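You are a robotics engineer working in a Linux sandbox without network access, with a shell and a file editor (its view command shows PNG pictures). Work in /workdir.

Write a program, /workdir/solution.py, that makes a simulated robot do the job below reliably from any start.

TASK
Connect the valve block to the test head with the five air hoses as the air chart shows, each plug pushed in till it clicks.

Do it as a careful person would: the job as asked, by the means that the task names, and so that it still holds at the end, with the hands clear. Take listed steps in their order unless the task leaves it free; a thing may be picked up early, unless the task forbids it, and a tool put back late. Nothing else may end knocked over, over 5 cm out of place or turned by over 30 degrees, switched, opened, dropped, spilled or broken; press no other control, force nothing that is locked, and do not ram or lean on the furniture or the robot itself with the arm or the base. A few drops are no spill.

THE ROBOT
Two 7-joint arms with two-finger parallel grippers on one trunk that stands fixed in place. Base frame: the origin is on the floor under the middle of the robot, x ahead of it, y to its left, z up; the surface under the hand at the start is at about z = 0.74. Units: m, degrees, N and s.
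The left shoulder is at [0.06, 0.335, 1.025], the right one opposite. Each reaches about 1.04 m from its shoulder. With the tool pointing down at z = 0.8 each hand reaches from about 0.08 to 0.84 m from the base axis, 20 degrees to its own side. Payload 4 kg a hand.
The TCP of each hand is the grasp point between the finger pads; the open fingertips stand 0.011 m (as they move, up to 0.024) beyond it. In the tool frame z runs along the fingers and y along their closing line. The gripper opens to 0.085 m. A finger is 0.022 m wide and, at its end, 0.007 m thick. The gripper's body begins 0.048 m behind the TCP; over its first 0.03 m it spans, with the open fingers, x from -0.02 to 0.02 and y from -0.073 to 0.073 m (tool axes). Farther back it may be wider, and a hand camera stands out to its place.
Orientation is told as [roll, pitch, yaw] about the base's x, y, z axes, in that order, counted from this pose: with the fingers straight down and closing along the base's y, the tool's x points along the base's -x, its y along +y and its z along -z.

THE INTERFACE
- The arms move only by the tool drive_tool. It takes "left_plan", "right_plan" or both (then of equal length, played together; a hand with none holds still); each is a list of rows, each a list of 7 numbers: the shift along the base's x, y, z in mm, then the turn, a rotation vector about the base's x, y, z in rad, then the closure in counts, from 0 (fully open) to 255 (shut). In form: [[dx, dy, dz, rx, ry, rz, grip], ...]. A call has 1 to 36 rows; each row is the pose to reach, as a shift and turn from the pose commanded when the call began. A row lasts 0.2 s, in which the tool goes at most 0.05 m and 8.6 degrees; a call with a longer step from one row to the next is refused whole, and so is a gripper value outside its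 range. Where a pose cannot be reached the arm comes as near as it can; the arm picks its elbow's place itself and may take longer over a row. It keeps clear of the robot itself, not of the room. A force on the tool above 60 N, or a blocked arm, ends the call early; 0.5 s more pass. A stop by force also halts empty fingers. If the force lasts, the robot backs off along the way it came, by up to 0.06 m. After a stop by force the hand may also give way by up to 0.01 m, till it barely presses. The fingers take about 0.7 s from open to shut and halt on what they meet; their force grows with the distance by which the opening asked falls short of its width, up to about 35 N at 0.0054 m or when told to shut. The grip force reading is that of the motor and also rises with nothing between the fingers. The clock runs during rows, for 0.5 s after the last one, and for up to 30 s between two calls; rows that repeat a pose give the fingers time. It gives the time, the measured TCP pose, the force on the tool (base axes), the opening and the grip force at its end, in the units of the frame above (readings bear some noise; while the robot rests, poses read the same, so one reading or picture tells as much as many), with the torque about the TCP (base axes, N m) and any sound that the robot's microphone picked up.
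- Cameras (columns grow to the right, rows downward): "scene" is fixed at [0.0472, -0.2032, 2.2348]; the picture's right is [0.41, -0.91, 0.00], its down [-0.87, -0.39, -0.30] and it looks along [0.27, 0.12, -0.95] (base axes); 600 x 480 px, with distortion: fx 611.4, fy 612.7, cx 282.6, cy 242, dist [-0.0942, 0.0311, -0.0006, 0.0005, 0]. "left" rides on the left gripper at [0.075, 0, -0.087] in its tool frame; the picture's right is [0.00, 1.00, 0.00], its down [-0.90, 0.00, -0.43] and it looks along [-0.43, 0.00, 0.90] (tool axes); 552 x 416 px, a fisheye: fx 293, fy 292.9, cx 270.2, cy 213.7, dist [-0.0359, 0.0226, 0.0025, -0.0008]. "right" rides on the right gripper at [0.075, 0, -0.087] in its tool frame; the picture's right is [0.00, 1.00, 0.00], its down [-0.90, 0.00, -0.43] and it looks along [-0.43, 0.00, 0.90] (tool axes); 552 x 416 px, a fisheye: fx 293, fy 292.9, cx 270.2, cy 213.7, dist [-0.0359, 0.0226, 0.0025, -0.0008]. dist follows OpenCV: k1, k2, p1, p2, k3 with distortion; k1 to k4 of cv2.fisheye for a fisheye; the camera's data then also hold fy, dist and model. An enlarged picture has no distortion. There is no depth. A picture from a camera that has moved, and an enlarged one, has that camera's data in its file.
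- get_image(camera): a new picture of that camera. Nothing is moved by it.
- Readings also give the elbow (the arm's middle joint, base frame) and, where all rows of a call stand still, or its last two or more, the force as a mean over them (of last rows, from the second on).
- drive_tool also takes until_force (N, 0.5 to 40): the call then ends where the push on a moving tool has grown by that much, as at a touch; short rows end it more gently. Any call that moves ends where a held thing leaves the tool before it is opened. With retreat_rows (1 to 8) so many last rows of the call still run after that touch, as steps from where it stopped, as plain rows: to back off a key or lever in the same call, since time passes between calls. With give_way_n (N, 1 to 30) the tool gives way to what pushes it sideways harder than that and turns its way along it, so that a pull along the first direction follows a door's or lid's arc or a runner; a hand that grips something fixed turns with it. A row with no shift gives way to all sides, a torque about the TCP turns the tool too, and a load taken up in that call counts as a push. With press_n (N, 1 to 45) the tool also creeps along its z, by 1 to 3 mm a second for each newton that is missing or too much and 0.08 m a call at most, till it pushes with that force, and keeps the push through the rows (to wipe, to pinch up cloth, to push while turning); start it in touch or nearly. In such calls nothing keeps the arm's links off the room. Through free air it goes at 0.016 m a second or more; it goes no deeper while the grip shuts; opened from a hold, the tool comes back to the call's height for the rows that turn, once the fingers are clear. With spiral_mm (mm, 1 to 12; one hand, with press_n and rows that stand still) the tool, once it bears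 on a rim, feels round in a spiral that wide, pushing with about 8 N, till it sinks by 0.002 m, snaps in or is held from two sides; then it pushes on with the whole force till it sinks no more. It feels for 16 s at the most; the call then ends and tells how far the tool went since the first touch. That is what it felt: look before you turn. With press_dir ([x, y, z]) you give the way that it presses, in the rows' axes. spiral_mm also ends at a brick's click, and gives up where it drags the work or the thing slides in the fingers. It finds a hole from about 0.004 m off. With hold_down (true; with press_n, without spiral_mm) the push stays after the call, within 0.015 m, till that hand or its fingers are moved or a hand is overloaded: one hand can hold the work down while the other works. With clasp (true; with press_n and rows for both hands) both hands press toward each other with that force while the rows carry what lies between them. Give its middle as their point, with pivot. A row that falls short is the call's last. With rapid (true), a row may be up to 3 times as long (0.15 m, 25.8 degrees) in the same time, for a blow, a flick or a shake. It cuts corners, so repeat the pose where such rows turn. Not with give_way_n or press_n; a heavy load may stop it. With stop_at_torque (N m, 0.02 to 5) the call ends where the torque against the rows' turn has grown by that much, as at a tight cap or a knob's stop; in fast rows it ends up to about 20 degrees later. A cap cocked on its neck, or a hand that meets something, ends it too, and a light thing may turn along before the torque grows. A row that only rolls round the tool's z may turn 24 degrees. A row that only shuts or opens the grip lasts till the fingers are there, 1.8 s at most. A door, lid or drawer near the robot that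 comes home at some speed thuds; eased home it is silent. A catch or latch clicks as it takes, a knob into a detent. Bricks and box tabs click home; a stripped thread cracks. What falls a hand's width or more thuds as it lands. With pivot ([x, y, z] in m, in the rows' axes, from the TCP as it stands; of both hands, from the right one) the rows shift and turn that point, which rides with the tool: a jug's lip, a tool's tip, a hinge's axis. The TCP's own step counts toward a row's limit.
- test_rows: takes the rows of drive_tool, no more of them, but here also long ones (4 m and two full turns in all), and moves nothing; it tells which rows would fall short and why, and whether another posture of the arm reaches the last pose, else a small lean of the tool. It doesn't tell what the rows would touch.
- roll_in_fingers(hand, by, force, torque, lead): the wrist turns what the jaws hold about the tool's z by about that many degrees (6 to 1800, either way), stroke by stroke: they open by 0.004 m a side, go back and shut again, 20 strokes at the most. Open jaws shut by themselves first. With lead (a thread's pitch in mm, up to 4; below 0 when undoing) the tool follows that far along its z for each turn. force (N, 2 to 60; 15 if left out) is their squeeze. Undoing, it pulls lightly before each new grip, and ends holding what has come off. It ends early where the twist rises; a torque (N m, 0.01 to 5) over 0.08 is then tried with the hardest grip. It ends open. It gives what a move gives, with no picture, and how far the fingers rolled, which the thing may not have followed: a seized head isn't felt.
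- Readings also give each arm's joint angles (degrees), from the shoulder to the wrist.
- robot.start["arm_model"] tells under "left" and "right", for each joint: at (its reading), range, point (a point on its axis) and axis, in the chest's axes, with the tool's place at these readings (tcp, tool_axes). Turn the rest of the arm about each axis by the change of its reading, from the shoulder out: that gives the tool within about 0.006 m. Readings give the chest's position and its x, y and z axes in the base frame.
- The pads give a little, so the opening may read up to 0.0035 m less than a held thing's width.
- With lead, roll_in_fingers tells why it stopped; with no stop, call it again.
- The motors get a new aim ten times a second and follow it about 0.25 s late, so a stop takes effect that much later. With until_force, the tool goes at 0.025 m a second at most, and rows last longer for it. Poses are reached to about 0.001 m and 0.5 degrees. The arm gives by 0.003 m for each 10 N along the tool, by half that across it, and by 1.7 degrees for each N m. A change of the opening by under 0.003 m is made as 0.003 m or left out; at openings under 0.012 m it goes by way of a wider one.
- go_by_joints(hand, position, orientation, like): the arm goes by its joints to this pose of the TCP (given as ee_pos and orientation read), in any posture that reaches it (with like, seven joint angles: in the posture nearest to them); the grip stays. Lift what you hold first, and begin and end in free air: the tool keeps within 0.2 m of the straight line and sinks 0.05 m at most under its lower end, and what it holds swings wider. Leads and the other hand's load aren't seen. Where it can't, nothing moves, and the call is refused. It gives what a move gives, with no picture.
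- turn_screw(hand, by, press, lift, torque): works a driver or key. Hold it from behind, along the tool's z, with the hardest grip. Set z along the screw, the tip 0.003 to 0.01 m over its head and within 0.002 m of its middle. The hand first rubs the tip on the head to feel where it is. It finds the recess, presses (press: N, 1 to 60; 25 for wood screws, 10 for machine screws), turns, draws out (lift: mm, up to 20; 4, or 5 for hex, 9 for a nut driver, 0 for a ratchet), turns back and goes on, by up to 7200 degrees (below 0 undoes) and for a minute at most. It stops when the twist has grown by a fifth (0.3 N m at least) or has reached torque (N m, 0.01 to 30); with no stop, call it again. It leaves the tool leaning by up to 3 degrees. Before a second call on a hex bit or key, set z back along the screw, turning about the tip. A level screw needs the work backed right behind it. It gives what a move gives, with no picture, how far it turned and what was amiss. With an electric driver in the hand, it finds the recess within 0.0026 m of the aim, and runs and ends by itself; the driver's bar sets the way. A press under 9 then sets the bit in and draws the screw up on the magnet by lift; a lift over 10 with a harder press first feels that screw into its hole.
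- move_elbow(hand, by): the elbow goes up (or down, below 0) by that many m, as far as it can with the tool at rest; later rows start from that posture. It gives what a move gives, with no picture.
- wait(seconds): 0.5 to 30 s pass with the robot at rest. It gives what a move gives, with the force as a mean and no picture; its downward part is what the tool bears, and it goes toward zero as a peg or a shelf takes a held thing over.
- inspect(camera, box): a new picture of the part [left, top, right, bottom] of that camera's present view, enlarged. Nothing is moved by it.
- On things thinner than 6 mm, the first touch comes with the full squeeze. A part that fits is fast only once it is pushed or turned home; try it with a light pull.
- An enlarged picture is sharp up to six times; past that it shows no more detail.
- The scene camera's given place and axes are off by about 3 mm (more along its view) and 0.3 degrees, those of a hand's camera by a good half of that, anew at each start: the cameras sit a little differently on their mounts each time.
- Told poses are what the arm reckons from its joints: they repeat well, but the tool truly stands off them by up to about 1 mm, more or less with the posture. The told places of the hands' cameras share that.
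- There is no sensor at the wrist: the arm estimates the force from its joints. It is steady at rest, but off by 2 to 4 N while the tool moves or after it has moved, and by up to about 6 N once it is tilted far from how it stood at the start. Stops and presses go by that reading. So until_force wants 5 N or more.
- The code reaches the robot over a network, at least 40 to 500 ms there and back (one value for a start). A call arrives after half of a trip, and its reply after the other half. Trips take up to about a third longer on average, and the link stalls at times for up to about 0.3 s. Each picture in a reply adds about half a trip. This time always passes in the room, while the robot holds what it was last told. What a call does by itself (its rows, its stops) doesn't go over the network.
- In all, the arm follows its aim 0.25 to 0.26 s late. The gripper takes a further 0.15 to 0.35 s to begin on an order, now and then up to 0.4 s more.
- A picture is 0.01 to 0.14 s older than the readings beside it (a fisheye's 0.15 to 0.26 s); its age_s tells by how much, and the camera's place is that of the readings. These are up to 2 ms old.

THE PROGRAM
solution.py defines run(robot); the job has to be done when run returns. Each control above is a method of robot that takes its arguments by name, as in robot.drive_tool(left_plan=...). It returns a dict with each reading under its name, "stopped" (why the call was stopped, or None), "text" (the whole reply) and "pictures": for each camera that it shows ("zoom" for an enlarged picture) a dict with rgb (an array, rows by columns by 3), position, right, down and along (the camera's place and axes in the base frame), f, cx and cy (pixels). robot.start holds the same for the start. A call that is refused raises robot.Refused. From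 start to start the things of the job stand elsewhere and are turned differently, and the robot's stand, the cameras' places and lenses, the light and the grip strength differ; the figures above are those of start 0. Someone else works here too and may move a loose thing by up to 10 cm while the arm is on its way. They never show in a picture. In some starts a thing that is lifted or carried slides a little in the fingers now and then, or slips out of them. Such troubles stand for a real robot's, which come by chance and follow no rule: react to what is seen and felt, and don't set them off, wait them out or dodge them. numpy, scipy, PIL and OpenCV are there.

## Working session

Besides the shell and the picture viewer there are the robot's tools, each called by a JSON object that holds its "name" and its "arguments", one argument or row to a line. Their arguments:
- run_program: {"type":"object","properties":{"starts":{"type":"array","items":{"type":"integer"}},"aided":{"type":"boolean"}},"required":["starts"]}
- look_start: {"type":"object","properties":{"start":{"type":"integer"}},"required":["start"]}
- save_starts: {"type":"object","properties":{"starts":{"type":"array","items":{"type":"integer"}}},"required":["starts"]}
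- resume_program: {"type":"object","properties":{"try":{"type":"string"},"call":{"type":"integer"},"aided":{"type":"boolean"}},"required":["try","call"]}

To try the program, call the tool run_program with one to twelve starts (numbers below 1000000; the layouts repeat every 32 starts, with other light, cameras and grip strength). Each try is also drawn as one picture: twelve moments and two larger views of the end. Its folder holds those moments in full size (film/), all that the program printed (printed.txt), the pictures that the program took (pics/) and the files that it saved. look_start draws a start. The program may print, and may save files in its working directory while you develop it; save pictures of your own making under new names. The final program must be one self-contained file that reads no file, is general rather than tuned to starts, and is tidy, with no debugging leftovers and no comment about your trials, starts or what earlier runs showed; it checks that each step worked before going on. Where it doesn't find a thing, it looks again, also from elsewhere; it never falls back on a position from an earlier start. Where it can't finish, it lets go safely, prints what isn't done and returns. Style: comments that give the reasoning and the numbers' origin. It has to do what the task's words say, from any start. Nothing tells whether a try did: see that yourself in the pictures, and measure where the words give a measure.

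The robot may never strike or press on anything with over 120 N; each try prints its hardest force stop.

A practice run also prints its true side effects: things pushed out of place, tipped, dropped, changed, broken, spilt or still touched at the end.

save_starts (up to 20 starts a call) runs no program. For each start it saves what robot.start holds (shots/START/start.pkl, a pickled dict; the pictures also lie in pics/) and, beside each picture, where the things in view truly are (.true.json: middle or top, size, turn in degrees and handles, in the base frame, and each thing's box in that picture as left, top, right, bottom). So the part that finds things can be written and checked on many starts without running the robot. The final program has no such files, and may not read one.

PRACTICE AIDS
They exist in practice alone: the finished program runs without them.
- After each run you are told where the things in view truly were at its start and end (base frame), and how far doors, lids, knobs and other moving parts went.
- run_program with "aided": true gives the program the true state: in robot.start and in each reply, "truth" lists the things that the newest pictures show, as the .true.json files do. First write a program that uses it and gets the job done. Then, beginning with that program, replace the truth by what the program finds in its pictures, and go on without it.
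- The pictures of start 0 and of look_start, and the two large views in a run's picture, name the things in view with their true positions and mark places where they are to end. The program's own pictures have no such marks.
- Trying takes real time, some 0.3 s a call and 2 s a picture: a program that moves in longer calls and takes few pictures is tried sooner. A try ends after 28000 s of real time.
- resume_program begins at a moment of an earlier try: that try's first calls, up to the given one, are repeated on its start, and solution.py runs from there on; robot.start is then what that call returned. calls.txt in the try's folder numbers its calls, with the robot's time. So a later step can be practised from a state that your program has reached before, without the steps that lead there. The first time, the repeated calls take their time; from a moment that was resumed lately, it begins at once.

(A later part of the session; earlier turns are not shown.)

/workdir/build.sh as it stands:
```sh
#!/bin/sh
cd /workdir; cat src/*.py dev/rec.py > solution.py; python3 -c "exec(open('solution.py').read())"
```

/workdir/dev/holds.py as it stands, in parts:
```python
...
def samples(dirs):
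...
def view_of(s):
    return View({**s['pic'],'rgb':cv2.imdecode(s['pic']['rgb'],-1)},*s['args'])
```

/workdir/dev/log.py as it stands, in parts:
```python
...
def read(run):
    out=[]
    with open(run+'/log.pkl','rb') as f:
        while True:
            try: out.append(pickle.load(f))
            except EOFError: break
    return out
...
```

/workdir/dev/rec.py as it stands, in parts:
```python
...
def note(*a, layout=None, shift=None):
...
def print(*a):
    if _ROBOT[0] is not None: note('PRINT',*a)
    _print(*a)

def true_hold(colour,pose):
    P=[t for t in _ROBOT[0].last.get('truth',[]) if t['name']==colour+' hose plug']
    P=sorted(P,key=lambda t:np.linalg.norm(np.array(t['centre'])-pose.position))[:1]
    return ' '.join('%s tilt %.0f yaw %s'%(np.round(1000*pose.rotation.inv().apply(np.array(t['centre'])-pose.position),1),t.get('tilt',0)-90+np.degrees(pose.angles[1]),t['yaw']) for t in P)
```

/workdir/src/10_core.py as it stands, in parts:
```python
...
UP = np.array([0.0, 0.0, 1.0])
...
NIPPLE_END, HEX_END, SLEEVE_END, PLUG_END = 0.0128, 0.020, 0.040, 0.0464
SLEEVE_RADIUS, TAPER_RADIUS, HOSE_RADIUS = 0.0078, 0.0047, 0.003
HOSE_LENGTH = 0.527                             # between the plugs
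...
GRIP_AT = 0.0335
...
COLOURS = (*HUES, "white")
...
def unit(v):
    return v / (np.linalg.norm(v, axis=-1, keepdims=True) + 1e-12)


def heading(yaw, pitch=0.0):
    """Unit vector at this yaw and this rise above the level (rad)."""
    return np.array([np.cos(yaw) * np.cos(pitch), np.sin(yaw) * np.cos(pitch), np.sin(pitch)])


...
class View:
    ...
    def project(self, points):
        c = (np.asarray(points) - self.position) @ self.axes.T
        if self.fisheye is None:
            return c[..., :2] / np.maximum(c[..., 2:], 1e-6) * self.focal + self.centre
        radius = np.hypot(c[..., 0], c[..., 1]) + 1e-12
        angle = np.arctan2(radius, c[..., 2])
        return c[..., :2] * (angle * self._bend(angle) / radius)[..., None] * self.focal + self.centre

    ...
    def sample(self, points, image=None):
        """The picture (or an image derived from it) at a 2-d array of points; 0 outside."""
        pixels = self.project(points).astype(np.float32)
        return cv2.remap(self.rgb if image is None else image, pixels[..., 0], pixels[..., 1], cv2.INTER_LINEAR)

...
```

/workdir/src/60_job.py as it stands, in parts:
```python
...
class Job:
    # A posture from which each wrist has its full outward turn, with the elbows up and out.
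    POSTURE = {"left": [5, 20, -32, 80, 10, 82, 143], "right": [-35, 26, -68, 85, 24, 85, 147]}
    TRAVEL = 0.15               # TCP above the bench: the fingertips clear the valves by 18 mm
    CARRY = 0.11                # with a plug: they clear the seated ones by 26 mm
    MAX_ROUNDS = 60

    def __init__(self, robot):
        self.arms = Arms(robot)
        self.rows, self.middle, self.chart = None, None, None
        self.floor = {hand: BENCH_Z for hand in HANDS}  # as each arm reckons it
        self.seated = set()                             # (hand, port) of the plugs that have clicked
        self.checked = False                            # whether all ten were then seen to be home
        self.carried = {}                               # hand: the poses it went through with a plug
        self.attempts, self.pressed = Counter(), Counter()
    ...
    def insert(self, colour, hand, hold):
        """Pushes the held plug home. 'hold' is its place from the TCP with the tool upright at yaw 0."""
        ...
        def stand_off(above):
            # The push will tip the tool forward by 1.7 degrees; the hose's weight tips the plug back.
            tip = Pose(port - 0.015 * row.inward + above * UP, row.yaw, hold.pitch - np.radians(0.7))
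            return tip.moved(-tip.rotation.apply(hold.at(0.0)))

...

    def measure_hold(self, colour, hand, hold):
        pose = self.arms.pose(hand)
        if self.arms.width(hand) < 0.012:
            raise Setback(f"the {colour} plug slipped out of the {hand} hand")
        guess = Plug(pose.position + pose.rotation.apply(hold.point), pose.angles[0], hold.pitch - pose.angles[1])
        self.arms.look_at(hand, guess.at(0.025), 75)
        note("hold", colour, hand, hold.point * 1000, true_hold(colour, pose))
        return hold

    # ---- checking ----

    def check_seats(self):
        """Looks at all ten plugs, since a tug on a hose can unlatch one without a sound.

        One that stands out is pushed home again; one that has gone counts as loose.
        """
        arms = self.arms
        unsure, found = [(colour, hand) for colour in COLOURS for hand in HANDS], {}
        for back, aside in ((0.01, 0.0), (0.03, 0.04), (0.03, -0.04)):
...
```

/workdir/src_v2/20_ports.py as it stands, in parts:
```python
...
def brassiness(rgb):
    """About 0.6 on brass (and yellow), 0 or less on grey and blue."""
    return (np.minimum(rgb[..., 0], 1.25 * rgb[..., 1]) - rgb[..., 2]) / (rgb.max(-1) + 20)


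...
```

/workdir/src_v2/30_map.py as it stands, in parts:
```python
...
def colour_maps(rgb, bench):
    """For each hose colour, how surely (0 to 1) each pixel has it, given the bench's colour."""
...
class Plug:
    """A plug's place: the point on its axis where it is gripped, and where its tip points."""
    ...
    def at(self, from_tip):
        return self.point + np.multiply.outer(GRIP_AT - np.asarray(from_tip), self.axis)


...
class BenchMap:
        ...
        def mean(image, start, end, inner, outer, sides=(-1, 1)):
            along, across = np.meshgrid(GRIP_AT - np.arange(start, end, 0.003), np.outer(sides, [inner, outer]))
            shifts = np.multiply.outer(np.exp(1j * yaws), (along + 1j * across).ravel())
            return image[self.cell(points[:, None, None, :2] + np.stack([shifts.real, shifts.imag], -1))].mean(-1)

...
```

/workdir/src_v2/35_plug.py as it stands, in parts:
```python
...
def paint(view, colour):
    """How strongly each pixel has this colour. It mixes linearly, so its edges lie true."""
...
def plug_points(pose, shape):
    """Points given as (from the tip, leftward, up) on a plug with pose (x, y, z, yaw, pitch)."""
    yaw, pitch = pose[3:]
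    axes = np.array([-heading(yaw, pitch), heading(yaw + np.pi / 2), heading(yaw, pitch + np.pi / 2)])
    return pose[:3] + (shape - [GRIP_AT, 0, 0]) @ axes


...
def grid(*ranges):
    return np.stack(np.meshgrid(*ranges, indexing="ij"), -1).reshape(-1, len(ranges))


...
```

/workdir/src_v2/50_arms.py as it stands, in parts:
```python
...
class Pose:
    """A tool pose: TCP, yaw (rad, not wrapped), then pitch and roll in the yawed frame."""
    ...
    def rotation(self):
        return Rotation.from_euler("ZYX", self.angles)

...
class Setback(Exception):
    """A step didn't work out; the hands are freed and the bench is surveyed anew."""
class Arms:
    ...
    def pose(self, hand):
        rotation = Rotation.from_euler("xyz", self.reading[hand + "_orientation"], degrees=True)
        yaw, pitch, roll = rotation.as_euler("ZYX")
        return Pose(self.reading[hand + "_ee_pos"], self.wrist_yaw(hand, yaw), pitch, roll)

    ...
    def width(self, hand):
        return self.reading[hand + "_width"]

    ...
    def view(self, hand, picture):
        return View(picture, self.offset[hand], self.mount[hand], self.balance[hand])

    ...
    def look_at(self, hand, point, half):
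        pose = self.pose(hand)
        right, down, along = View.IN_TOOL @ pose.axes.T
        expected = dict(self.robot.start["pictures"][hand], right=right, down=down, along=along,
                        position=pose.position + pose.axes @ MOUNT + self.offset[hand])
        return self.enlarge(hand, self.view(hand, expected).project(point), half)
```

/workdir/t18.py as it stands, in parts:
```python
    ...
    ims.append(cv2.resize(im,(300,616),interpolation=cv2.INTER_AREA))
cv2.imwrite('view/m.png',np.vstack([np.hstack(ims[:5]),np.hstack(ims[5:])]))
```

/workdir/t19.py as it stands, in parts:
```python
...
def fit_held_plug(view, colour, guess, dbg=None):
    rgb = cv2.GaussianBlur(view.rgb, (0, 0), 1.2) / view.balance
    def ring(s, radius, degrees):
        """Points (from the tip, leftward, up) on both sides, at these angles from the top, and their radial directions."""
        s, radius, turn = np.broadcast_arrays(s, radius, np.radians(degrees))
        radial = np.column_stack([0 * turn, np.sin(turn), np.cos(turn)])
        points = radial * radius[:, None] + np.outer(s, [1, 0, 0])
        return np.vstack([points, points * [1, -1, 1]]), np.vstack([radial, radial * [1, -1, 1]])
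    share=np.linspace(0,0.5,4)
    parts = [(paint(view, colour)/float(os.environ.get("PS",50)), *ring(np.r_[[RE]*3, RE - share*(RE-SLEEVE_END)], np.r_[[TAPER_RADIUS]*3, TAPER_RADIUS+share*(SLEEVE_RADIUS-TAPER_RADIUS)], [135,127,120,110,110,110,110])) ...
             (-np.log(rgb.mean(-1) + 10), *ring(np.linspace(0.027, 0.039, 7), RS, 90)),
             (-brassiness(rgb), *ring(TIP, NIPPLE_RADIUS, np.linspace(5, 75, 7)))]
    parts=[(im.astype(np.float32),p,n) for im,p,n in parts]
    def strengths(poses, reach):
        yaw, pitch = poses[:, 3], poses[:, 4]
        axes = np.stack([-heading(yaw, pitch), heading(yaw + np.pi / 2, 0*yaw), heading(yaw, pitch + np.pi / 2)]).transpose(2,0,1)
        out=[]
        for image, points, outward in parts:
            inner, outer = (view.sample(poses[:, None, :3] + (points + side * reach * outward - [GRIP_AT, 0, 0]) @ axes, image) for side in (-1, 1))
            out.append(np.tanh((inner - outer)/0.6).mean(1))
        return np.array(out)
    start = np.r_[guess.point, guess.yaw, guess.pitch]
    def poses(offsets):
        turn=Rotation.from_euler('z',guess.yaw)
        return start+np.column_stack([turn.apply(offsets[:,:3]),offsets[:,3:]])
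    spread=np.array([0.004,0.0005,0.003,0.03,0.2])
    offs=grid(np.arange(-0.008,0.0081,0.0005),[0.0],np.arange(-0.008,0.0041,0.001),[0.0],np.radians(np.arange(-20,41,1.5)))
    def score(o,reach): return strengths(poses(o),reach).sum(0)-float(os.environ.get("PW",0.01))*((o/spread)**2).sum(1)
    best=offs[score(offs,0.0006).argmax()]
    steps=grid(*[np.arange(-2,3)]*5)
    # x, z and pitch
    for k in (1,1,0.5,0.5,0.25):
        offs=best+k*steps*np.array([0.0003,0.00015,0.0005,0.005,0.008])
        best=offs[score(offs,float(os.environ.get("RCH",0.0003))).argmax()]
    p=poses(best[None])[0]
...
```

```bash
cd /workdir; export RS=0.00763 PS=30 PW=0.003; TIP=0.0007 python3 t19.py v | awk '/white/ || !/^01/' 
```

```text
018_start10 179 white left true [  0.3   0.6 -16. ] -1 err [ 2.9 -0.3 -2.  -4.3 -4.6] [0.31 0.77 0.42] yaw 0.3 0.26
018_start10 186 white right true [  3.    0.3 -23.6] 7 err [-0.6 -0.2  0.4 -0.6  0.1] [0.33 0.84 0.39] yaw -0.1 0.23
018_start10 199 white right true [  0.6   0.7 -23.1] 2 err [-1.  -0.6  0.7 -1.5 -0.2] [0.55 0.85 0.51] yaw 0.4 0.29
018_start14 56 white left true [  0.2   0.2 -18.2] 0 err [ 1.4 -0.5 -1.7  0.1 -1.6] [0.74 0.7  0.44] yaw 0.3 0.23
018_start14 63 white right true [  0.3   0.4 -16.7] 0 err [ 1.  -0.4 -1.5  0.  -1.4] [0.66 0.71 0.43] yaw -0.3 0.25
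018_start7 95 white left true [ -0.8   0.2 -17.7] 2 err [ 1.1 -0.1  0.5 -0.6  0.2] [0.48 0.75 0.4 ] yaw 0.3 0.26
018_start7 102 white right true [  0.9  -0.4 -15.6] 1 err [-0.5  0.3 -1.2 -0.2 -1.3] [0.46 0.8  0.41] yaw -0.2 0.26
018_start9 64 white left true [ -0.2   0.4 -16.4] 0 err [ 0.9  0.1 -2.4  0.7 -2. ] [0.47 0.7  0.4 ] yaw 0.3 0.29
018_start9 71 white right true [ -1.4   0.1 -17.4] -2 err [ 4.5 -0.1 -1.3 -4.6 -3.9] [0.28 0.7  0.4 ] yaw -0.2 0.30
019_start15 159 white left true [ -1.6  -0.4 -19.6] 4 err [-0.2  0.5 -0.1 -0.8 -0.6] [0.49 0.77 0.42] yaw 0.1 0.31
019_start15 166 white right true [  2.3   0.3 -16.7] -1 err [ 1.7 -0.2 -1.8  0.3 -1.6] [0.31 0.84 0.44] yaw -0.1 0.26
019_start17 183 white left true [  1.   -0.9 -19.5] 5 err [ 0.5  0.9 -0.6 -1.4 -1.4] [0.47 0.78 0.42] yaw 0.2 0.26
019_start17 190 white right true [ -0.1  -0.4 -19.3] -4 err [ 0.2  0.5 -0.5 -1.2 -1.2] [0.52 0.78 0.58] yaw -0.4 0.26
019_start18 177 white left true [  0.1   0.8 -20.6] -1 err [ 0.7 -0.6 -0.  -0.5 -0.3] [0.53 0.76 0.39] yaw 0.2 0.30
019_start18 184 white right true [ -0.4  -0.1 -22.5] 21 err [ 0.1  0.2  1.4 -2.3  0.1] [0.27 0.73 0.36] yaw -0.1 0.24
019_start6 108 white left true [  2.5  -0.1 -17.1] -1 err [ 2.5  0.2 -3.8  1.6 -2.9] [0.37 0.66 0.43] yaw 0.6 0.28
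019_start6 115 white right true [  0.6   0.3 -19.4] -5 err [ 0.4 -0.1 -0.6  0.3 -0.5] [0.55 0.72 0.55] yaw -0.3 0.28
mean [ 0.816  0.114 -0.966 -0.38  -1.185] sd [0.903 0.444 0.989 1.027 0.854] max [4.504 1.01  3.807 4.567 4.551]
red [ 0.9  0.1 -1.3 -0.1 -1.3] [0.8 0.4 0.8 0.9 0.6]
yellow [ 0.8  0.2 -1.1 -0.1 -1.2] [0.8 0.5 0.9 0.7 0.6]
green [ 0.8  0.2 -0.7 -0.3 -0.9] [0.6 0.5 0.7 0.6 0.6]
blue [ 0.6  0.1 -0.8 -0.4 -1.1] [0.7 0.4 1.1 0.8 0.8]
white [ 0.9 -0.  -0.9 -0.9 -1.4] [1.4 0.4 1.3 1.6 1.3]
```

```bash
cd /workdir; export RS=0.00766 PS=30 PW=0.003 TIP=0.0007; cat > t20.py <<'EOF'
from t19 import *
ims=[]
for s in S:
    if s['colour']!='white': continue
    v=view_of(s); pose=Pose(s['pos'],*s['ang']); hold=Plug([0,0,-0.0185],0)
    guess=Plug(pose.position + pose.rotation.apply(hold.point), pose.angles[0], hold.pitch - pose.angles[1])
    d={}; f=fit_held_plug(v,s['colour'],guess,d)
    im=cv2.resize((255*(v.rgb/255)**0.7).astype(np.uint8)[...,::-1],None,fx=2,fy=2)
    for _,p,n in d['parts']:
        for q in v.project(plug_points(d['pose'],p)): cv2.circle(im,tuple(int(a) for a in 2*q+0.5),2,(0,0,255),-1)
    im=im[130:560,400:700].copy(); cv2.putText(im,'%.1f'%np.degrees(f.pitch+pose.angles[1]-s['pitch']),(5,20),0,0.7,(0,255,255),2); ims.append(im)
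ims=ims[:18]
while len(ims)%6: ims.append(ims[0]*0)
cv2.imwrite('view/m.png',np.vstack([np.hstack(ims[k:k+6]) for k in range(0,len(ims),6)]))
EOF
python3 t20.py
```

```text
(no output)
```

View /workdir/view/m.png

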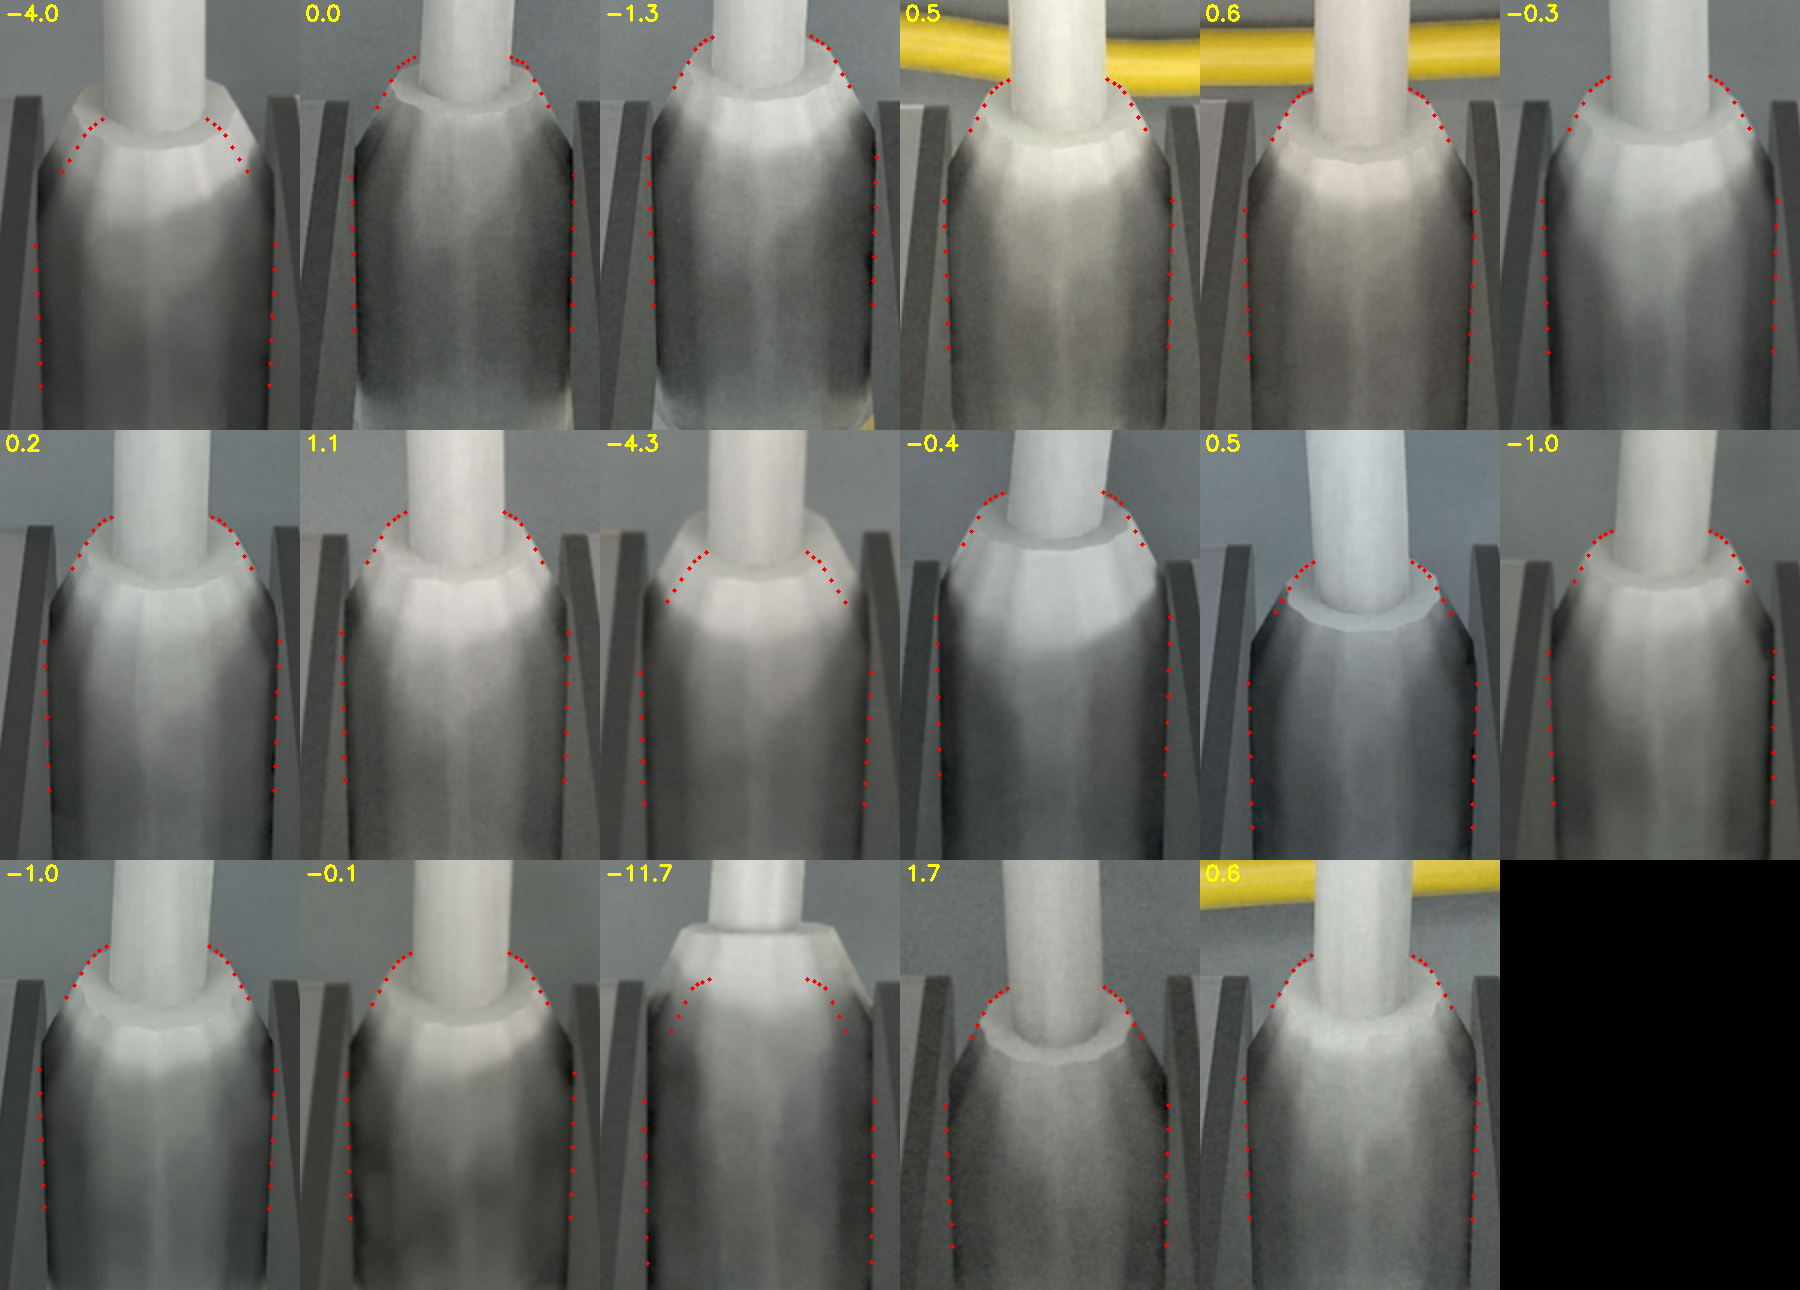

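```bash
cd /workdir; python3 - <<'EOF'
s=open('t19.py').read()
s=s.replace('(paint(view, colour)/float(os.environ.get("PS",50)), ','(colour_maps(rgb,np.median(rgb[:len(rgb)//6],(0,1)))[colour]*float(os.environ.get("PS",1)), ')
s=s.replace("offs=grid(np.arange(-0.008,0.0081,0.0005),[0.0],np.arange(-0.008,0.0041,0.001)","offs=grid(np.arange(-0.008,0.0081,0.0005),[-0.0005,0.0,0.0005],np.arange(-0.008,0.0041,0.002)")
open('t19.py','w').write(s)
EOF
export RS=0.0076 PW=0.003 TIP=0.0007; (PS=1 python3 t19.py; PS=0.5 python3 t19.py) > /tmp/a & (PS=1 PW=0.01 python3 t19.py; PS=1 RCH=0.0002 RS=0.00755 python3 t19.py) >/tmp/b; wait; cat /tmp/a /tmp/b
```

```text
mean [ 0.526  0.121 -0.373 -1.035 -0.974] sd [0.786 0.442 1.088 1.021 0.691] max [2.462 1.01  3.43  4.737 2.78 ]
red [ 0.6  0.1 -0.5 -1.  -1.1] [0.9 0.4 1.  1.  0.6]
yellow [ 0.5  0.2 -0.5 -0.8 -1. ] [0.8 0.5 0.9 0.9 0.6]
green [ 0.7  0.2 -0.2 -1.2 -0.9] [0.7 0.5 0.9 0.9 0.6]
blue [ 0.5  0.1 -0.4 -1.1 -1.1] [0.7 0.4 1.  0.8 0.7]
white [ 0.4 -0.  -0.3 -1.1 -0.9] [0.9 0.4 1.5 1.4 0.8]
mean [ 0.479  0.118 -0.312 -1.072 -0.934] sd [0.76  0.44  1.053 0.98  0.686] max [2.138 1.01  3.051 4.05  2.541]
red [ 0.5  0.1 -0.4 -1.  -1. ] [0.9 0.4 1.  1.  0.6]
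yellow [ 0.4  0.2 -0.3 -1.  -0.9] [0.8 0.4 0.9 0.9 0.6]
green [ 0.6  0.2 -0.1 -1.2 -0.8] [0.7 0.5 0.9 0.9 0.7]
blue [ 0.4  0.1 -0.4 -1.1 -1. ] [0.6 0.5 1.  0.8 0.7]
white [ 0.4 -0.  -0.4 -1.  -0.9] [0.8 0.4 1.3 1.2 0.8]
mean [ 0.517  0.119 -0.359 -1.047 -0.967] sd [0.783 0.442 1.108 1.038 0.705] max [2.315 1.01  3.43  4.737 2.78 ]
red [ 0.6  0.1 -0.5 -1.  -1.1] [0.9 0.4 0.9 1.  0.6]
yellow [ 0.5  0.2 -0.5 -0.9 -1. ] [0.8 0.5 1.  0.9 0.6]
green [ 0.6  0.2 -0.1 -1.3 -0.8] [0.6 0.5 0.9 0.8 0.7]
blue [ 0.5  0.1 -0.4 -1.1 -1.1] [0.7 0.4 1.  0.8 0.7]
white [ 0.4 -0.  -0.4 -1.  -0.9] [0.9 0.4 1.5 1.4 0.8]
mean [ 0.27   0.124 -0.001 -1.313 -0.764] sd [0.812 0.447 1.2   1.143 0.72 ] max [2.518 1.009 5.017 6.515 2.772]
red [ 0.3  0.1 -0.2 -1.2 -0.9] [0.8 0.4 1.  1.  0.6]
yellow [ 0.4  0.2 -0.3 -1.  -0.8] [0.7 0.5 0.8 0.7 0.6]
green [ 0.4  0.2  0.2 -1.4 -0.6] [0.5 0.5 0.8 0.7 0.7]
blue [ 0.1  0.1  0.1 -1.5 -0.7] [0.8 0.4 1.1 0.9 0.7]
white [ 0.1  0.   0.1 -1.4 -0.7] [1.1 0.4 1.8 1.8 0.9]
```

```bash
cd /workdir; cat >> src/35_plug.py <<'EOF'


def fit_held_plug(view, colour, guess):
    """A plug between the pads, seen from behind with its nipple in front of a coupler.

    The sleeve's width tells its distance, and then its length from rear rim to tip tells its tilt,
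    to about a degree. The score is the contrast of the faintest of these three edges.
    """
    def ring(from_tip, radius, degrees):
        """Points on both sides of the plug at these angles from its top, and the outward directions."""
        from_tip, radius, turn = (np.tile(v, 2) for v in np.broadcast_arrays(from_tip, radius, np.radians(degrees)))
        outward = np.column_stack([0 * turn, np.sin(turn) * np.repeat([1, -1], len(turn) // 2), np.cos(turn)])
        return radius[:, None] * outward + np.outer(from_tip - GRIP_AT, [1, 0, 0]), outward

    rgb = cv2.GaussianBlur(view.rgb, (0, 0), 1.2) / view.balance
    taper = np.array([0, 0, 0, 0, 1, 2, 3]) / 6
    # Each image falls outward: the colour against the bench, the sleeve's dark flanks against the
    # pads, the steel against the brass. The twelve-sided sleeve looks 0.2 mm slimmer than a round one.
    edges = [(colour_maps(rgb, np.median(rgb[:len(rgb) // 6], (0, 1)))[colour] / 2,
              *ring(PLUG_END - taper * (PLUG_END - SLEEVE_END), TAPER_RADIUS + taper * (SLEEVE_RADIUS - TAPER_RADIUS),
                    [135, 127, 120, 110, 110, 110, 110])),
             (-np.log(rgb.mean(-1) + 10), *ring(np.linspace(0.027, 0.039, 7), SLEEVE_RADIUS - 0.0002, 90)),
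             (-brassiness(rgb), *ring(CHAMFER, NIPPLE_RADIUS, np.linspace(5, 75, 7)))]
    # A pose is counted in these steps: along the plug, aside, away from the camera, yaw and pitch.
    steps = np.zeros((5, 5))
    steps[:3, :3] = 0.0005 * heading(guess.yaw), 0.0005 * heading(guess.yaw + np.pi / 2), 0.002 * unit(guess.point - view.position)
    steps[3:, 3:] = np.diag(np.radians([0.5, 1.5]))

    def poses(offsets):
        return np.r_[guess.point, guess.yaw, guess.pitch] + offsets @ steps

    def contrasts(offsets, reach):
        places, (yaw, pitch) = poses(offsets)[:, None, :3], poses(offsets)[:, 3:].T
        axes = np.transpose([-heading(yaw, pitch), heading(yaw + np.pi / 2, 0 * yaw), heading(yaw, pitch + np.pi / 2)], (2, 0, 1))
        sides = [[view.sample(places + (points + side * outward) @ axes, image.astype(np.float32)) for side in (-reach, reach)]
                 for image, points, outward in edges]
        return np.array([np.tanh((inner - outer) / 0.6).mean(1) for inner, outer in sides])

    def best_of(offsets, reach):
        return offsets[(contrasts(offsets, reach).sum(0) - 0.003 * np.sum((offsets / [8, 1, 1.5, 3, 8]) ** 2, 1)).argmax()]

    best = best_of(grid(np.arange(-20, 21), [-1, 0, 1], np.arange(-2, 5), [0], np.arange(-12, 25)), 0.0006)
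    for size in (0.5, 0.5, 0.25, 0.25, 0.125):
        best = best_of(best + size * grid(*[np.arange(-2, 3)] * 5), 0.0003)
    pose = poses(best)
    return Plug(pose[:3], *pose[3:], score=contrasts(best[None], 0.0003).min())
EOF
python3 - <<'EOF'
s=open('/workdir/src/10_core.py').read()
s=s.replace("""SLEEVE_RADIUS, TAPER_RADIUS, HOSE_RADIUS = 0.0078, 0.0047, 0.003""","""NIPPLE_RADIUS, SLEEVE_RADIUS, TAPER_RADIUS, HOSE_RADIUS = 0.0036, 0.0078, 0.0047, 0.003
CHAMFER = 0.0011                                # of the nipple's tip""")
open('/workdir/src/10_core.py','w').write(s)
EOF
cat > t19.py <<'EOF'
import sys,time; sys.path.insert(0,'dev')
from holds import *
S=samples(sorted(glob.glob('runs/018*')+glob.glob('runs/019*')))
E=[]
for s in S:
    v=view_of(s); pose=Pose(s['pos'],*s['ang']); hold=Plug([0,0,-0.0178],0)
    guess=Plug(pose.position + pose.rotation.apply(hold.point), pose.angles[0], hold.pitch - pose.angles[1])
    t=time.time(); f=fit_held_plug(v,s['colour'],guess); t=time.time()-t
    pt=pose.rotation.inv().apply(f.point-pose.position); pitch=f.pitch+pose.angles[1]
    tip=pt+GRIP_AT*heading(0,pitch)-(s['point']+GRIP_AT*heading(0,s['pitch']))
    e=np.r_[1000*(pt-s['point']),np.degrees(pitch-s['pitch']),1000*tip[2],f.score]; E.append(e)
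    if abs(e[3])>2 or f.score<0.25: print(s['d'][5:],s['i'],s['colour'],s['hand'],'true',(1000*s['point']).round(1),'%.0f'%np.degrees(s['pitch']),'err',e.round(2),'%.2f'%t)
E=np.array(E); print('mean',E.mean(0),'sd',E.std(0),'max',abs(E).max(0),t)
for c in COLOURS: k=[s['colour']==c for s in S]; print(c,E[k].mean(0).round(1),E[k].std(0).round(1))
EOF
python3 t19.py
```

```text
019_start15 166 white right true [  2.3   0.3 -16.7] -1 err [ 0.92 -0.13 -0.29 -0.52 -0.6   0.25] 0.40
019_start17 77 red right true [ -2.4  -0.1 -18.9] 0 err [ 0.    0.26  0.68 -2.09 -0.54  0.54] 0.35
019_start17 135 yellow left true [  1.6  -0.3 -21.2] 11 err [-1.07  0.5   0.99 -2.2  -0.28  0.38] 0.39
019_start17 159 green left true [  3.6  -0.3 -19.5] 11 err [ 0.01  0.24  0.68 -2.3  -0.65  0.35] 0.37
019_start18 184 white right true [ -0.4  -0.1 -22.5] 21 err [ 0.49  0.16  1.08 -0.86  0.6   0.24] 0.41
mean [ 0.569  0.118 -0.393 -0.31  -0.573  0.407] sd [0.761 0.445 1.023 0.88  0.7   0.056] max [2.484 1.036 3.107 2.3   2.201 0.554] 0.3496968746185303
red [ 0.6  0.1 -0.5 -0.3 -0.7  0.4] [0.8 0.4 1.  1.  0.6 0. ]
yellow [ 0.5  0.2 -0.4 -0.2 -0.5  0.4] [0.8 0.5 1.  0.9 0.7 0. ]
green [ 0.8  0.2 -0.3 -0.3 -0.5  0.4] [0.6 0.5 0.8 0.7 0.6 0.1]
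blue [ 0.4  0.1 -0.3 -0.5 -0.6  0.4] [0.7 0.5 1.1 0.8 0.8 0. ]
white [ 0.5 -0.  -0.5 -0.1 -0.5  0.4] [0.8 0.4 1.3 1.  0.8 0.1]
```

```bash
cd /workdir; python3 - <<'EOF'
s=open('src/60_job.py').read()
a=s.index("    def measure_hold("); b=s.index("    # ---- checking ----")
s=s[:a]+'''    def measure_hold(self, colour, hand, hold):
        """How the plug now lies in the fingers: its hose tilts it, and it may have slid."""
        pose = self.arms.pose(hand)
        if self.arms.width(hand) < 0.012:
            raise Setback(f"the {colour} plug slipped out of the {hand} hand")
        guess = Plug(pose.position + pose.rotation.apply(hold.point), pose.angles[0], hold.pitch - pose.angles[1])
        plug = fit_held_plug(self.arms.look_at(hand, guess.at(0.025), 75), colour, guess)
        note("hold", colour, hand, 1000 * pose.rotation.inv().apply(plug.at(0.023) - pose.position), np.degrees(plug.pitch + pose.angles[1]), plug.score, true_hold(colour, pose))
        if plug.score < 0.12:
            return hold
        # The pads keep it centred and straight from side to side.
        hold = Plug(pose.rotation.inv().apply(plug.point - pose.position) * [1, 0, 1], 0.0, plug.pitch + pose.angles[1])
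        # Rocking makes up for 8 degrees; 9 mm further back the fingers would meet the coupler first.
        if hold.pitch > self.MOST_PITCH + np.radians(8) or hold.point[0] < -0.008:
            raise Setback(f"the {colour} plug has shifted too far in the {hand} hand")
        return hold

'''+s[b:]
s=s.replace("""            tip = Pose(port - 0.015 * row.inward + above * UP, row.yaw, hold.pitch - np.radians(0.7))
""","""            tip = Pose(port - 0.015 * row.inward + above * UP, row.yaw, min(hold.pitch - np.radians(0.7), self.MOST_PITCH))
""")
s=s.replace("""    MAX_ROUNDS = 60
""","""    MOST_PITCH = np.radians(11)     # leaning further over a port, the gripper would touch the fixture
    MAX_ROUNDS = 60
""")
open('src/60_job.py','w').write(s)
EOF
./build.sh; cat t15.py | head -60; cat t16.py
```

```text
# collect logged shifts: chain before, grip, move, chain after
exec(open('dev/replay.py').read())
import re
def chain(Y,c,n=14):
    h=Y.hoses[c]
    if None in h.plugs: return None
    pts=np.vstack([h.plugs[0].point,h.curve,h.plugs[1].point])*[1,1,0]
    if pts[0,1]<pts[-1,1]: pts=pts[::-1]
    r=arc_lengths(pts); return np.interp(np.linspace(0,r[-1],n+1),r,pts[:,0]+1j*pts[:,1])
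out=[]
for d in sys.argv[2:]:
    P=Past(d); T=open(d+'/notes.txt').read().splitlines(); cache={}
    def lay(i):
        if i not in cache: cache[i]=P.layout(i)
        return cache[i]
    for k,l in enumerate(T):
        if ' round ' in l: col=l.split()[2]
        m=re.match(r'\[(\d+)\] (shift|clear (\w+)) (left|right) c\S+ at \[(.*?)\] yaw (\S+) by \[(.*?)\] turn (\S+) o(\d+)',l)
        if not m or ' round ' not in T[k+1]: continue
        i,j=int(m[1]),int(T[k+1].split(']')[0][1:]); c=m[3] or col
        if i==j: continue
        A,B=lay(i),lay(j)
        if c not in A.hoses or c not in B.hoses: continue
        a,b=chain(A,c),chain(B,c)
        if a is None or b is None: continue
        moved=sum(abs(chain(A,o)-chain(B,o)).mean() for o in A.hoses if o!=c and o in B.hoses and chain(A,o) is not None and chain(B,o) is not None)
        out.append(dict(d=d,i=i,a=a,b=b,at=complex(*map(float,m[5].split())),by=complex(*map(float,m[7].split())),turn=np.radians(float(m[8])),o=int(m[9]),moved=moved))
print(len(out),np.round([o['moved'] for o in out],3)); pickle.dump(out,open(sys.argv[1],'wb'))
import numpy as np,pickle,sys,time,cv2
from scipy import optimize
STIFFNESS,HOSE_DRAG,RAISED=0.01,1.0,0.1
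def follow(before,friction,held=(),places=None):
    links=np.diff(before); lengths,angles,first=abs(links),np.unwrap(np.angle(links)),before[:,:1]
    n=links.shape[1]; bends=np.diff(np.eye(n+2)[2:],axis=0); spring=STIFFNESS/lengths.mean()*bends.T@bends
    behind=np.tri(n+1,n,-1); aim=before.copy()
    if len(held): aim[:,held]=places
    state=np.column_stack([first.real,first.imag,angles])
    def shape(state):
        links=lengths*np.exp(1j*state[:,2:]); return links,state[:,:1]+1j*state[:,1:2]+links@behind.T
    for creep in (0.01,0.004,0.002,0.001,0.0005):
        links,nodes=shape(state); slip=nodes-aim
        w=friction/np.maximum(abs(slip),creep); w[:,held]=1e5
        J=np.concatenate([np.broadcast_to([1,1j],(*nodes.shape,2)),1j*links[:,None]*behind],-1)
        Jw=(J.conj()*w[...,None]).transpose(0,2,1)
        state=state-np.linalg.solve((Jw@J).real+spring,(Jw@slip[...,None]).real+(state@spring)[...,None])[...,0]
    return shape(state)[1]
def predict(o,rel=True):
    a=o['a'][None]; n=a.shape[1]; l=abs(np.diff(a)).mean()
    k=int(np.argmin(abs((a[0,1:]+a[0,:-1])/2-o['at']))); held=[k,k+1]
    fr=np.full(n,HOSE_DRAG*l); fr[[0,-1]]=1
    up=fr*np.clip(abs(a[0]-o['at'])/RAISED,0.05,1)**2
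    steps=max(2,int(abs(o['by'])/0.02+0.5)); x=a
    for s in range(1,steps+1):
        x=follow(x,up,held,o['at']+o['by']*s/steps+(a[:,held]-o['at'])*np.exp(1j*o['turn']*s/steps))
    return follow(x,fr,[])[0] if rel else x[0]
if __name__=='__main__':
    D=[o for f in sys.argv[1:] for o in pickle.load(open(f,'rb')) if o['moved']<0.03]
    def errs(): return np.array([abs(predict(o)-o['b']) for o in D])
    print('still',np.mean([abs(o['a']-o['b'])[[0,7,-1]].mean() for o in D]))
    for STIFFNESS in (0.005,0.01,0.02,0.04):
        line=''
        for HOSE_DRAG in (1,2,4,8):
            for RAISED in (0.06,0.15):
                e=errs(); line+=' %.1f/%.1f'%(1000*e[:,[0,-1]].mean(),1000*e.mean())
            line+=' |'
        print(STIFFNESS,line)
```

{"name": "run_program", "arguments": {
  "starts": [0,11,16,19,12,13],
  "aided": true
}}

```text
start 0: the program ran to its end; ended at 412 s after 201 calls; force stops 0; side effects: none; picture: runs/020_start0/film.png
truly, at the start (base frame, m): blue air hose middle [0.312, -0.117, 0.744]; blue hose plug middle [0.282, 0.167, 0.748], turned -174.0 degrees; blue hose plug middle [0.343, -0.4, 0.748], turned 6.0 degrees; red air hose middle [0.388, 0.078, 0.744]; red hose plug middle [0.441, 0.358, 0.748], turned 169.0 degrees; red hose plug middle [0.334, -0.202, 0.749], turned -11.0 degrees; green air hose middle [0.332, -0.01, 0.744]; green hose plug middle [0.313, 0.274, 0.748], turned -176.0 degrees; green hose plug middle [0.351, -0.294, 0.748], turned 4.0 degrees; yellow air hose middle [0.487, 0.019, 0.744]; yellow hose plug middle [0.484, 0.303, 0.748], turned -173.0 degrees; yellow hose plug middle [0.483, -0.265, 0.748], turned 1.0 degrees; white air hose middle [0.479, -0.084, 0.746];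 white hose plug middle [0.431, 0.197, 0.749], turned 15.0 degrees; white hose plug middle [0.503, -0.367, 0.749], turned 178.0 degrees; air chart middle [0.78, 0.261, 0.873], turned -86.0 degrees
truly, at the end (base frame, m): blue air hose middle [0.378, -0.012, 0.769]; blue hose plug middle [0.52, 0.08, 0.792], turned 90.0 degrees; blue hose plug middle [0.52, -0.108, 0.792], turned 90.0 degrees; red air hose middle [0.389, 0.006, 0.768]; red hose plug middle [0.52, 0.152, 0.792], turned 91.0 degrees; red hose plug middle [0.52, -0.144, 0.792], turned 90.0 degrees; green air hose middle [0.38, -0.083, 0.77]; green hose plug middle [0.52, 0.008, 0.792], turned -90.0 degrees; green hose plug middle [0.52, -0.18, 0.792], turned -90.0 degrees; yellow air hose middle [0.397, -0.054, 0.765]; yellow hose plug middle [0.52, 0.116, 0.792], turned 90.0 degrees; yellow hose plug middle [0.52, -0.216, 0.792], turned 90.0 degrees; white air hose middle [0.395, -0.088, 0.769]; white hose plug middle [0.52, 0.044, 0.792], turned -90.0 degrees; white hose plug middle [0.52, -0.252, 0.792], turned -90.0 degrees
All five hoses are connected as the chart shows.
cpu 52.2

start 11: the program ran to its end; ended at 507 s after 239 calls; force stops 0; side effects: none; picture: runs/020_start11/film.png
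truly, at the start (base frame, m): blue air hose middle [0.372, -0.19, 0.746]; blue hose plug middle [0.526, 0.027, 0.749], turned 122.0 degrees; blue hose plug middle [0.333, -0.462, 0.748], turned 1.0 degrees; red air hose middle [0.337, -0.061, 0.744]; red hose plug middle [0.309, 0.222, 0.748], turned -180.0 degrees; red hose plug middle [0.367, -0.345, 0.748], turned 4.0 degrees; green air hose middle [0.384, -0.174, 0.744]; green hose plug middle [0.395, 0.111, 0.748], turned 178.0 degrees; green hose plug middle [0.372, -0.459, 0.748], turned -2.0 degrees; yellow air hose middle [0.545, -0.077, 0.744]; yellow hose plug middle [0.571, 0.207, 0.748], turned 175.0 degrees; yellow hose plug middle [0.523, -0.361, 0.748], turned -4.0 degrees; white air hose middle [0.524, -0.174, 0.744]; white hose plug middle [0.549, 0.11, 0.748], turned 176.0 degrees; white hose plug middle [0.499, -0.458, 0.748], turned -4.0 degrees; air chart middle [0.795, 0.203, 0.873], turned -71.0 degrees
truly, at the end (base frame, m): blue air hose middle [0.429, -0.114, 0.766]; blue hose plug middle [0.57, -0.02, 0.792], turned 90.0 degrees; blue hose plug middle [0.57, -0.208, 0.792], turned 90.0 degrees; red air hose middle [0.438, -0.095, 0.774]; red hose plug middle [0.57, 0.052, 0.792], turned 90.0 degrees; red hose plug middle [0.57, -0.244, 0.792], turned 90.0 degrees; green air hose middle [0.428, -0.183, 0.768]; green hose plug middle [0.57, -0.092, 0.792], turned 90.0 degrees; green hose plug middle [0.57, -0.28, 0.792], turned 90.0 degrees; yellow air hose middle [0.448, -0.151, 0.765]; yellow hose plug middle [0.57, 0.016, 0.792], turned 90.0 degrees; yellow hose plug middle [0.57, -0.316, 0.792], turned 90.0 degrees; white air hose middle [0.442, -0.199, 0.766]; white hose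 plug middle [0.57, -0.056, 0.792], turned 90.0 degrees; white hose plug middle [0.57, -0.352, 0.792], turned 90.0 degrees; air chart middle [0.795, 0.203, 0.873], turned -71.0 degrees
All five hoses are connected as the chart shows.
cpu 46.2

start 16: the program ran to its end; ended at 849 s after 371 calls; force stops 0; side effects: none; picture: runs/020_start16/film.png
truly, at the start (base frame, m): blue air hose middle [0.363, -0.122, 0.744]; blue hose plug middle [0.348, 0.163, 0.748], turned -177.0 degrees; blue hose plug middle [0.378, -0.406, 0.748], turned 3.0 degrees; red air hose middle [0.384, -0.057, 0.744]; red hose plug middle [0.358, 0.227, 0.748], turned -175.0 degrees; red hose plug middle [0.41, -0.34, 0.748], turned 5.0 degrees; green air hose middle [0.506, -0.229, 0.748]; green hose plug middle [0.438, 0.046, 0.748], turned -162.0 degrees; green hose plug middle [0.585, -0.501, 0.748], turned 19.0 degrees; yellow air hose middle [0.478, -0.087, 0.745]; yellow hose plug middle [0.463, 0.195, 0.748], turned 175.0 degrees; yellow hose plug middle [0.523, -0.366, 0.748], turned 7.0 degrees; white air hose middle [0.503, -0.161, 0.746]; white hose plug middle [0.553, 0.119, 0.748], turned 178.0 degrees; white hose plug middle [0.443, -0.439, 0.748], turned -9.0 degrees; air chart middle [0.853, 0.188, 0.873], turned -85.0 degrees
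truly, at the end (base frame, m): blue air hose middle [0.478, -0.111, 0.768]; blue hose plug middle [0.62, -0.02, 0.792], turned 90.0 degrees; blue hose plug middle [0.62, -0.208, 0.792], turned 90.0 degrees; red air hose middle [0.49, -0.095, 0.766]; red hose plug middle [0.62, 0.052, 0.792], turned 90.0 degrees; red hose plug middle [0.62, -0.244, 0.792], turned 90.0 degrees; green air hose middle [0.489, -0.218, 0.767]; green hose plug middle [0.62, -0.092, 0.792], turned 90.0 degrees; green hose plug middle [0.62, -0.28, 0.792], turned 90.0 degrees; yellow air hose middle [0.502, -0.137, 0.767]; yellow hose plug middle [0.62, 0.016, 0.792], turned 90.0 degrees; yellow hose plug middle [0.62, -0.316, 0.792], turned 89.0 degrees; white air hose middle [0.499, -0.206, 0.768]; white hose plug middle [0.62, -0.056, 0.792], turned 90.0 degrees; white hose plug middle [0.62, -0.352, 0.792], turned 89.0 degrees; air chart middle [0.853, 0.188, 0.873], turned -85.0 degrees
All five hoses are connected as the chart shows.
cpu 114.9

start 19: the program ran to its end; ended at 428 s after 195 calls; force stops 0; side effects: none; picture: runs/020_start19/film.png
truly, at the start (base frame, m): blue air hose middle [0.336, 0.061, 0.744]; blue hose plug middle [0.387, 0.341, 0.748], turned 170.0 degrees; blue hose plug middle [0.286, -0.22, 0.748], turned -10.0 degrees; red air hose middle [0.461, -0.145, 0.746]; red hose plug middle [0.518, 0.129, 0.748], turned 180.0 degrees; red hose plug middle [0.373, -0.415, 0.748], turned -12.0 degrees; green air hose middle [0.496, -0.074, 0.747]; green hose plug middle [0.486, 0.211, 0.748], turned -174.0 degrees; green hose plug middle [0.5, -0.359, 0.748], turned 0.0 degrees; yellow air hose middle [0.399, -0.121, 0.745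]; yellow hose plug middle [0.384, 0.163, 0.748], turned -175.0 degrees; yellow hose plug middle [0.418, -0.405, 0.748], turned 6.0 degrees; white air hose middle [0.463, -0.06, 0.744]; white hose plug middle [0.424, 0.221, 0.748], turned -179.0 degrees; white hose plug middle [0.534, -0.335, 0.748], turned 14.0 degrees; air chart middle [0.726, 0.263, 0.873], turned -72.0 degrees
truly, at the end (base frame, m): blue air hose middle [0.378, -0.012, 0.769]; blue hose plug middle [0.52, 0.08, 0.792], turned 90.0 degrees; blue hose plug middle [0.52, -0.108, 0.792], turned 90.0 degrees; red air hose middle [0.408, -0.033, 0.771]; red hose plug middle [0.52, 0.152, 0.792], turned 90.0 degrees; red hose plug middle [0.52, -0.144, 0.792], turned 90.0 degrees; green air hose middle [0.44, -0.081, 0.766]; green hose plug middle [0.52, 0.009, 0.792], turned 88.0 degrees; green hose plug middle [0.52, -0.18, 0.792], turned 91.0 degrees; yellow air hose middle [0.401, -0.067, 0.766]; yellow hose plug middle [0.52, 0.116, 0.792], turned 90.0 degrees; yellow hose plug middle [0.52, -0.216, 0.792], turned 90.0 degrees; white air hose middle [0.436, -0.095, 0.763]; white hose plug middle [0.52, 0.045, 0.792], turned 89.0 degrees; white hose plug middle [0.52, -0.252, 0.792], turned 90.0 degrees; air chart middle [0.726, 0.263, 0.873], turned -72.0 degrees
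Trying again: stopped in row 2 (left hand): the force on the tool changed by as much as was asked; the commanded pose now lies on the row's line, as far along as the tool got
All five hoses are connected as the chart shows.
cpu 38.3

start 12: the program ran to its end; ended at 371 s after 183 calls; force stops 0; side effects: none; picture: runs/020_start12/film.png
truly, at the start (base frame, m): blue air hose middle [0.262, -0.111, 0.745]; blue hose plug middle [0.314, 0.167, 0.749], turned 162.0 degrees; blue hose plug middle [0.255, -0.395, 0.748], turned 1.0 degrees; red air hose middle [0.293, -0.032, 0.744]; red hose plug middle [0.282, 0.253, 0.748], turned -180.0 degrees; red hose plug middle [0.294, -0.316, 0.748], turned -1.0 degrees; green air hose middle [0.44, -0.118, 0.744]; green hose plug middle [0.47, 0.166, 0.748], turned 174.0 degrees; green hose plug middle [0.41, -0.401, 0.748], turned -6.0 degrees; yellow air hose middle [0.36, 0.023, 0.744]; yellow hose plug middle [0.328, 0.306, 0.748], turned -174.0 degrees; yellow hose plug middle [0.392, -0.261, 0.748], turned 6.0 degrees; white air hose middle [0.507, 0.027, 0.744]; white hose plug middle [0.555, 0.308, 0.748], turned 170.0 degrees; white hose plug middle [0.46, -0.254, 0.748], turned -10.0 degrees; air chart middle [0.726, 0.314, 0.873], turned -88.0 degrees
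truly, at the end (base frame, m): blue air hose middle [0.378, -0.011, 0.769]; blue hose plug middle [0.52, 0.08, 0.792], turned 90.0 degrees; blue hose plug middle [0.52, -0.108, 0.792], turned 90.0 degrees; red air hose middle [0.388, 0.005, 0.775]; red hose plug middle [0.52, 0.152, 0.792], turned 90.0 degrees; red hose plug middle [0.52, -0.144, 0.792], turned 90.0 degrees; green air hose middle [0.382, -0.09, 0.765]; green hose plug middle [0.52, 0.008, 0.792], turned 90.0 degrees; green hose plug middle [0.52, -0.18, 0.792], turned 90.0 degrees; yellow air hose middle [0.395, -0.049, 0.773]; yellow hose plug middle [0.52, 0.116, 0.792], turned 90.0 degrees; yellow hose plug middle [0.52, -0.216, 0.792], turned 90.0 degrees; white air hose middle [0.389, -0.099, 0.771]; white hose plug middle [0.52, 0.044, 0.792], turned 90.0 degrees; white hose plug middle [0.52, -0.252, 0.792], turned 90.0 degrees; air chart middle [0.726, 0.314, 0.873], turned -88.0 degrees
All five hoses are connected as the chart shows.
cpu 27.5

start 13: the program ran to its end; ended at 439 s after 196 calls; force stops 0; side effects: none; picture: runs/020_start13/film.png
truly, at the start (base frame, m): blue air hose middle [0.264, 0.011, 0.744]; blue hose plug middle [0.279, 0.296, 0.748], turned 177.0 degrees; blue hose plug middle [0.248, -0.273, 0.748], turned -3.0 degrees; red air hose middle [0.313, -0.086, 0.744]; red hose plug middle [0.312, 0.199, 0.748], turned 180.0 degrees; red hose plug middle [0.313, -0.371, 0.748], turned 0.0 degrees; green air hose middle [0.432, -0.151, 0.746]; green hose plug middle [0.326, 0.104, 0.75], turned -140.0 degrees; green hose plug middle [0.452, -0.431, 0.748], turned -2.0 degrees; yellow air hose middle [0.477, 0.047, 0.744]; yellow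 hose plug middle [0.474, 0.332, 0.748], turned -176.0 degrees; yellow hose plug middle [0.47, -0.238, 0.748], turned 0.0 degrees; white air hose middle [0.403, 0.028, 0.744]; white hose plug middle [0.387, 0.313, 0.748], turned -177.0 degrees; white hose plug middle [0.419, -0.257, 0.748], turned 3.0 degrees; air chart middle [0.726, 0.296, 0.873], turned -84.0 degrees
truly, at the end (base frame, m): blue air hose middle [0.378, -0.011, 0.77]; blue hose plug middle [0.52, 0.08, 0.792], turned 90.0 degrees; blue hose plug middle [0.52, -0.108, 0.792], turned 90.0 degrees; red air hose middle [0.389, 0.004, 0.769]; red hose plug middle [0.52, 0.152, 0.792], turned 90.0 degrees; red hose plug middle [0.52, -0.144, 0.792], turned 90.0 degrees; green air hose middle [0.386, -0.094, 0.77]; green hose plug middle [0.52, 0.008, 0.792], turned 90.0 degrees; green hose plug middle [0.52, -0.18, 0.792], turned 90.0 degrees; yellow air hose middle [0.397, -0.049, 0.766]; yellow hose plug middle [0.52, 0.116, 0.792], turned 90.0 degrees; yellow hose plug middle [0.52, -0.216, 0.792], turned 90.0 degrees; white air hose middle [0.389, -0.101, 0.77]; white hose plug middle [0.52, 0.044, 0.792], turned 90.0 degrees; white hose plug middle [0.52, -0.252, 0.792], turned 90.0 degrees; air chart middle [0.726, 0.296, 0.873], turned -84.0 degrees
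Trying again: the blue plug has shifted too far in the left hand
Trying again: stopped in row 23 (left hand): the force on the tool changed by as much as was asked; the commanded pose now lies on the row's line, as far along as the tool got
All five hoses are connected as the chart shows.
cpu 30.4
```

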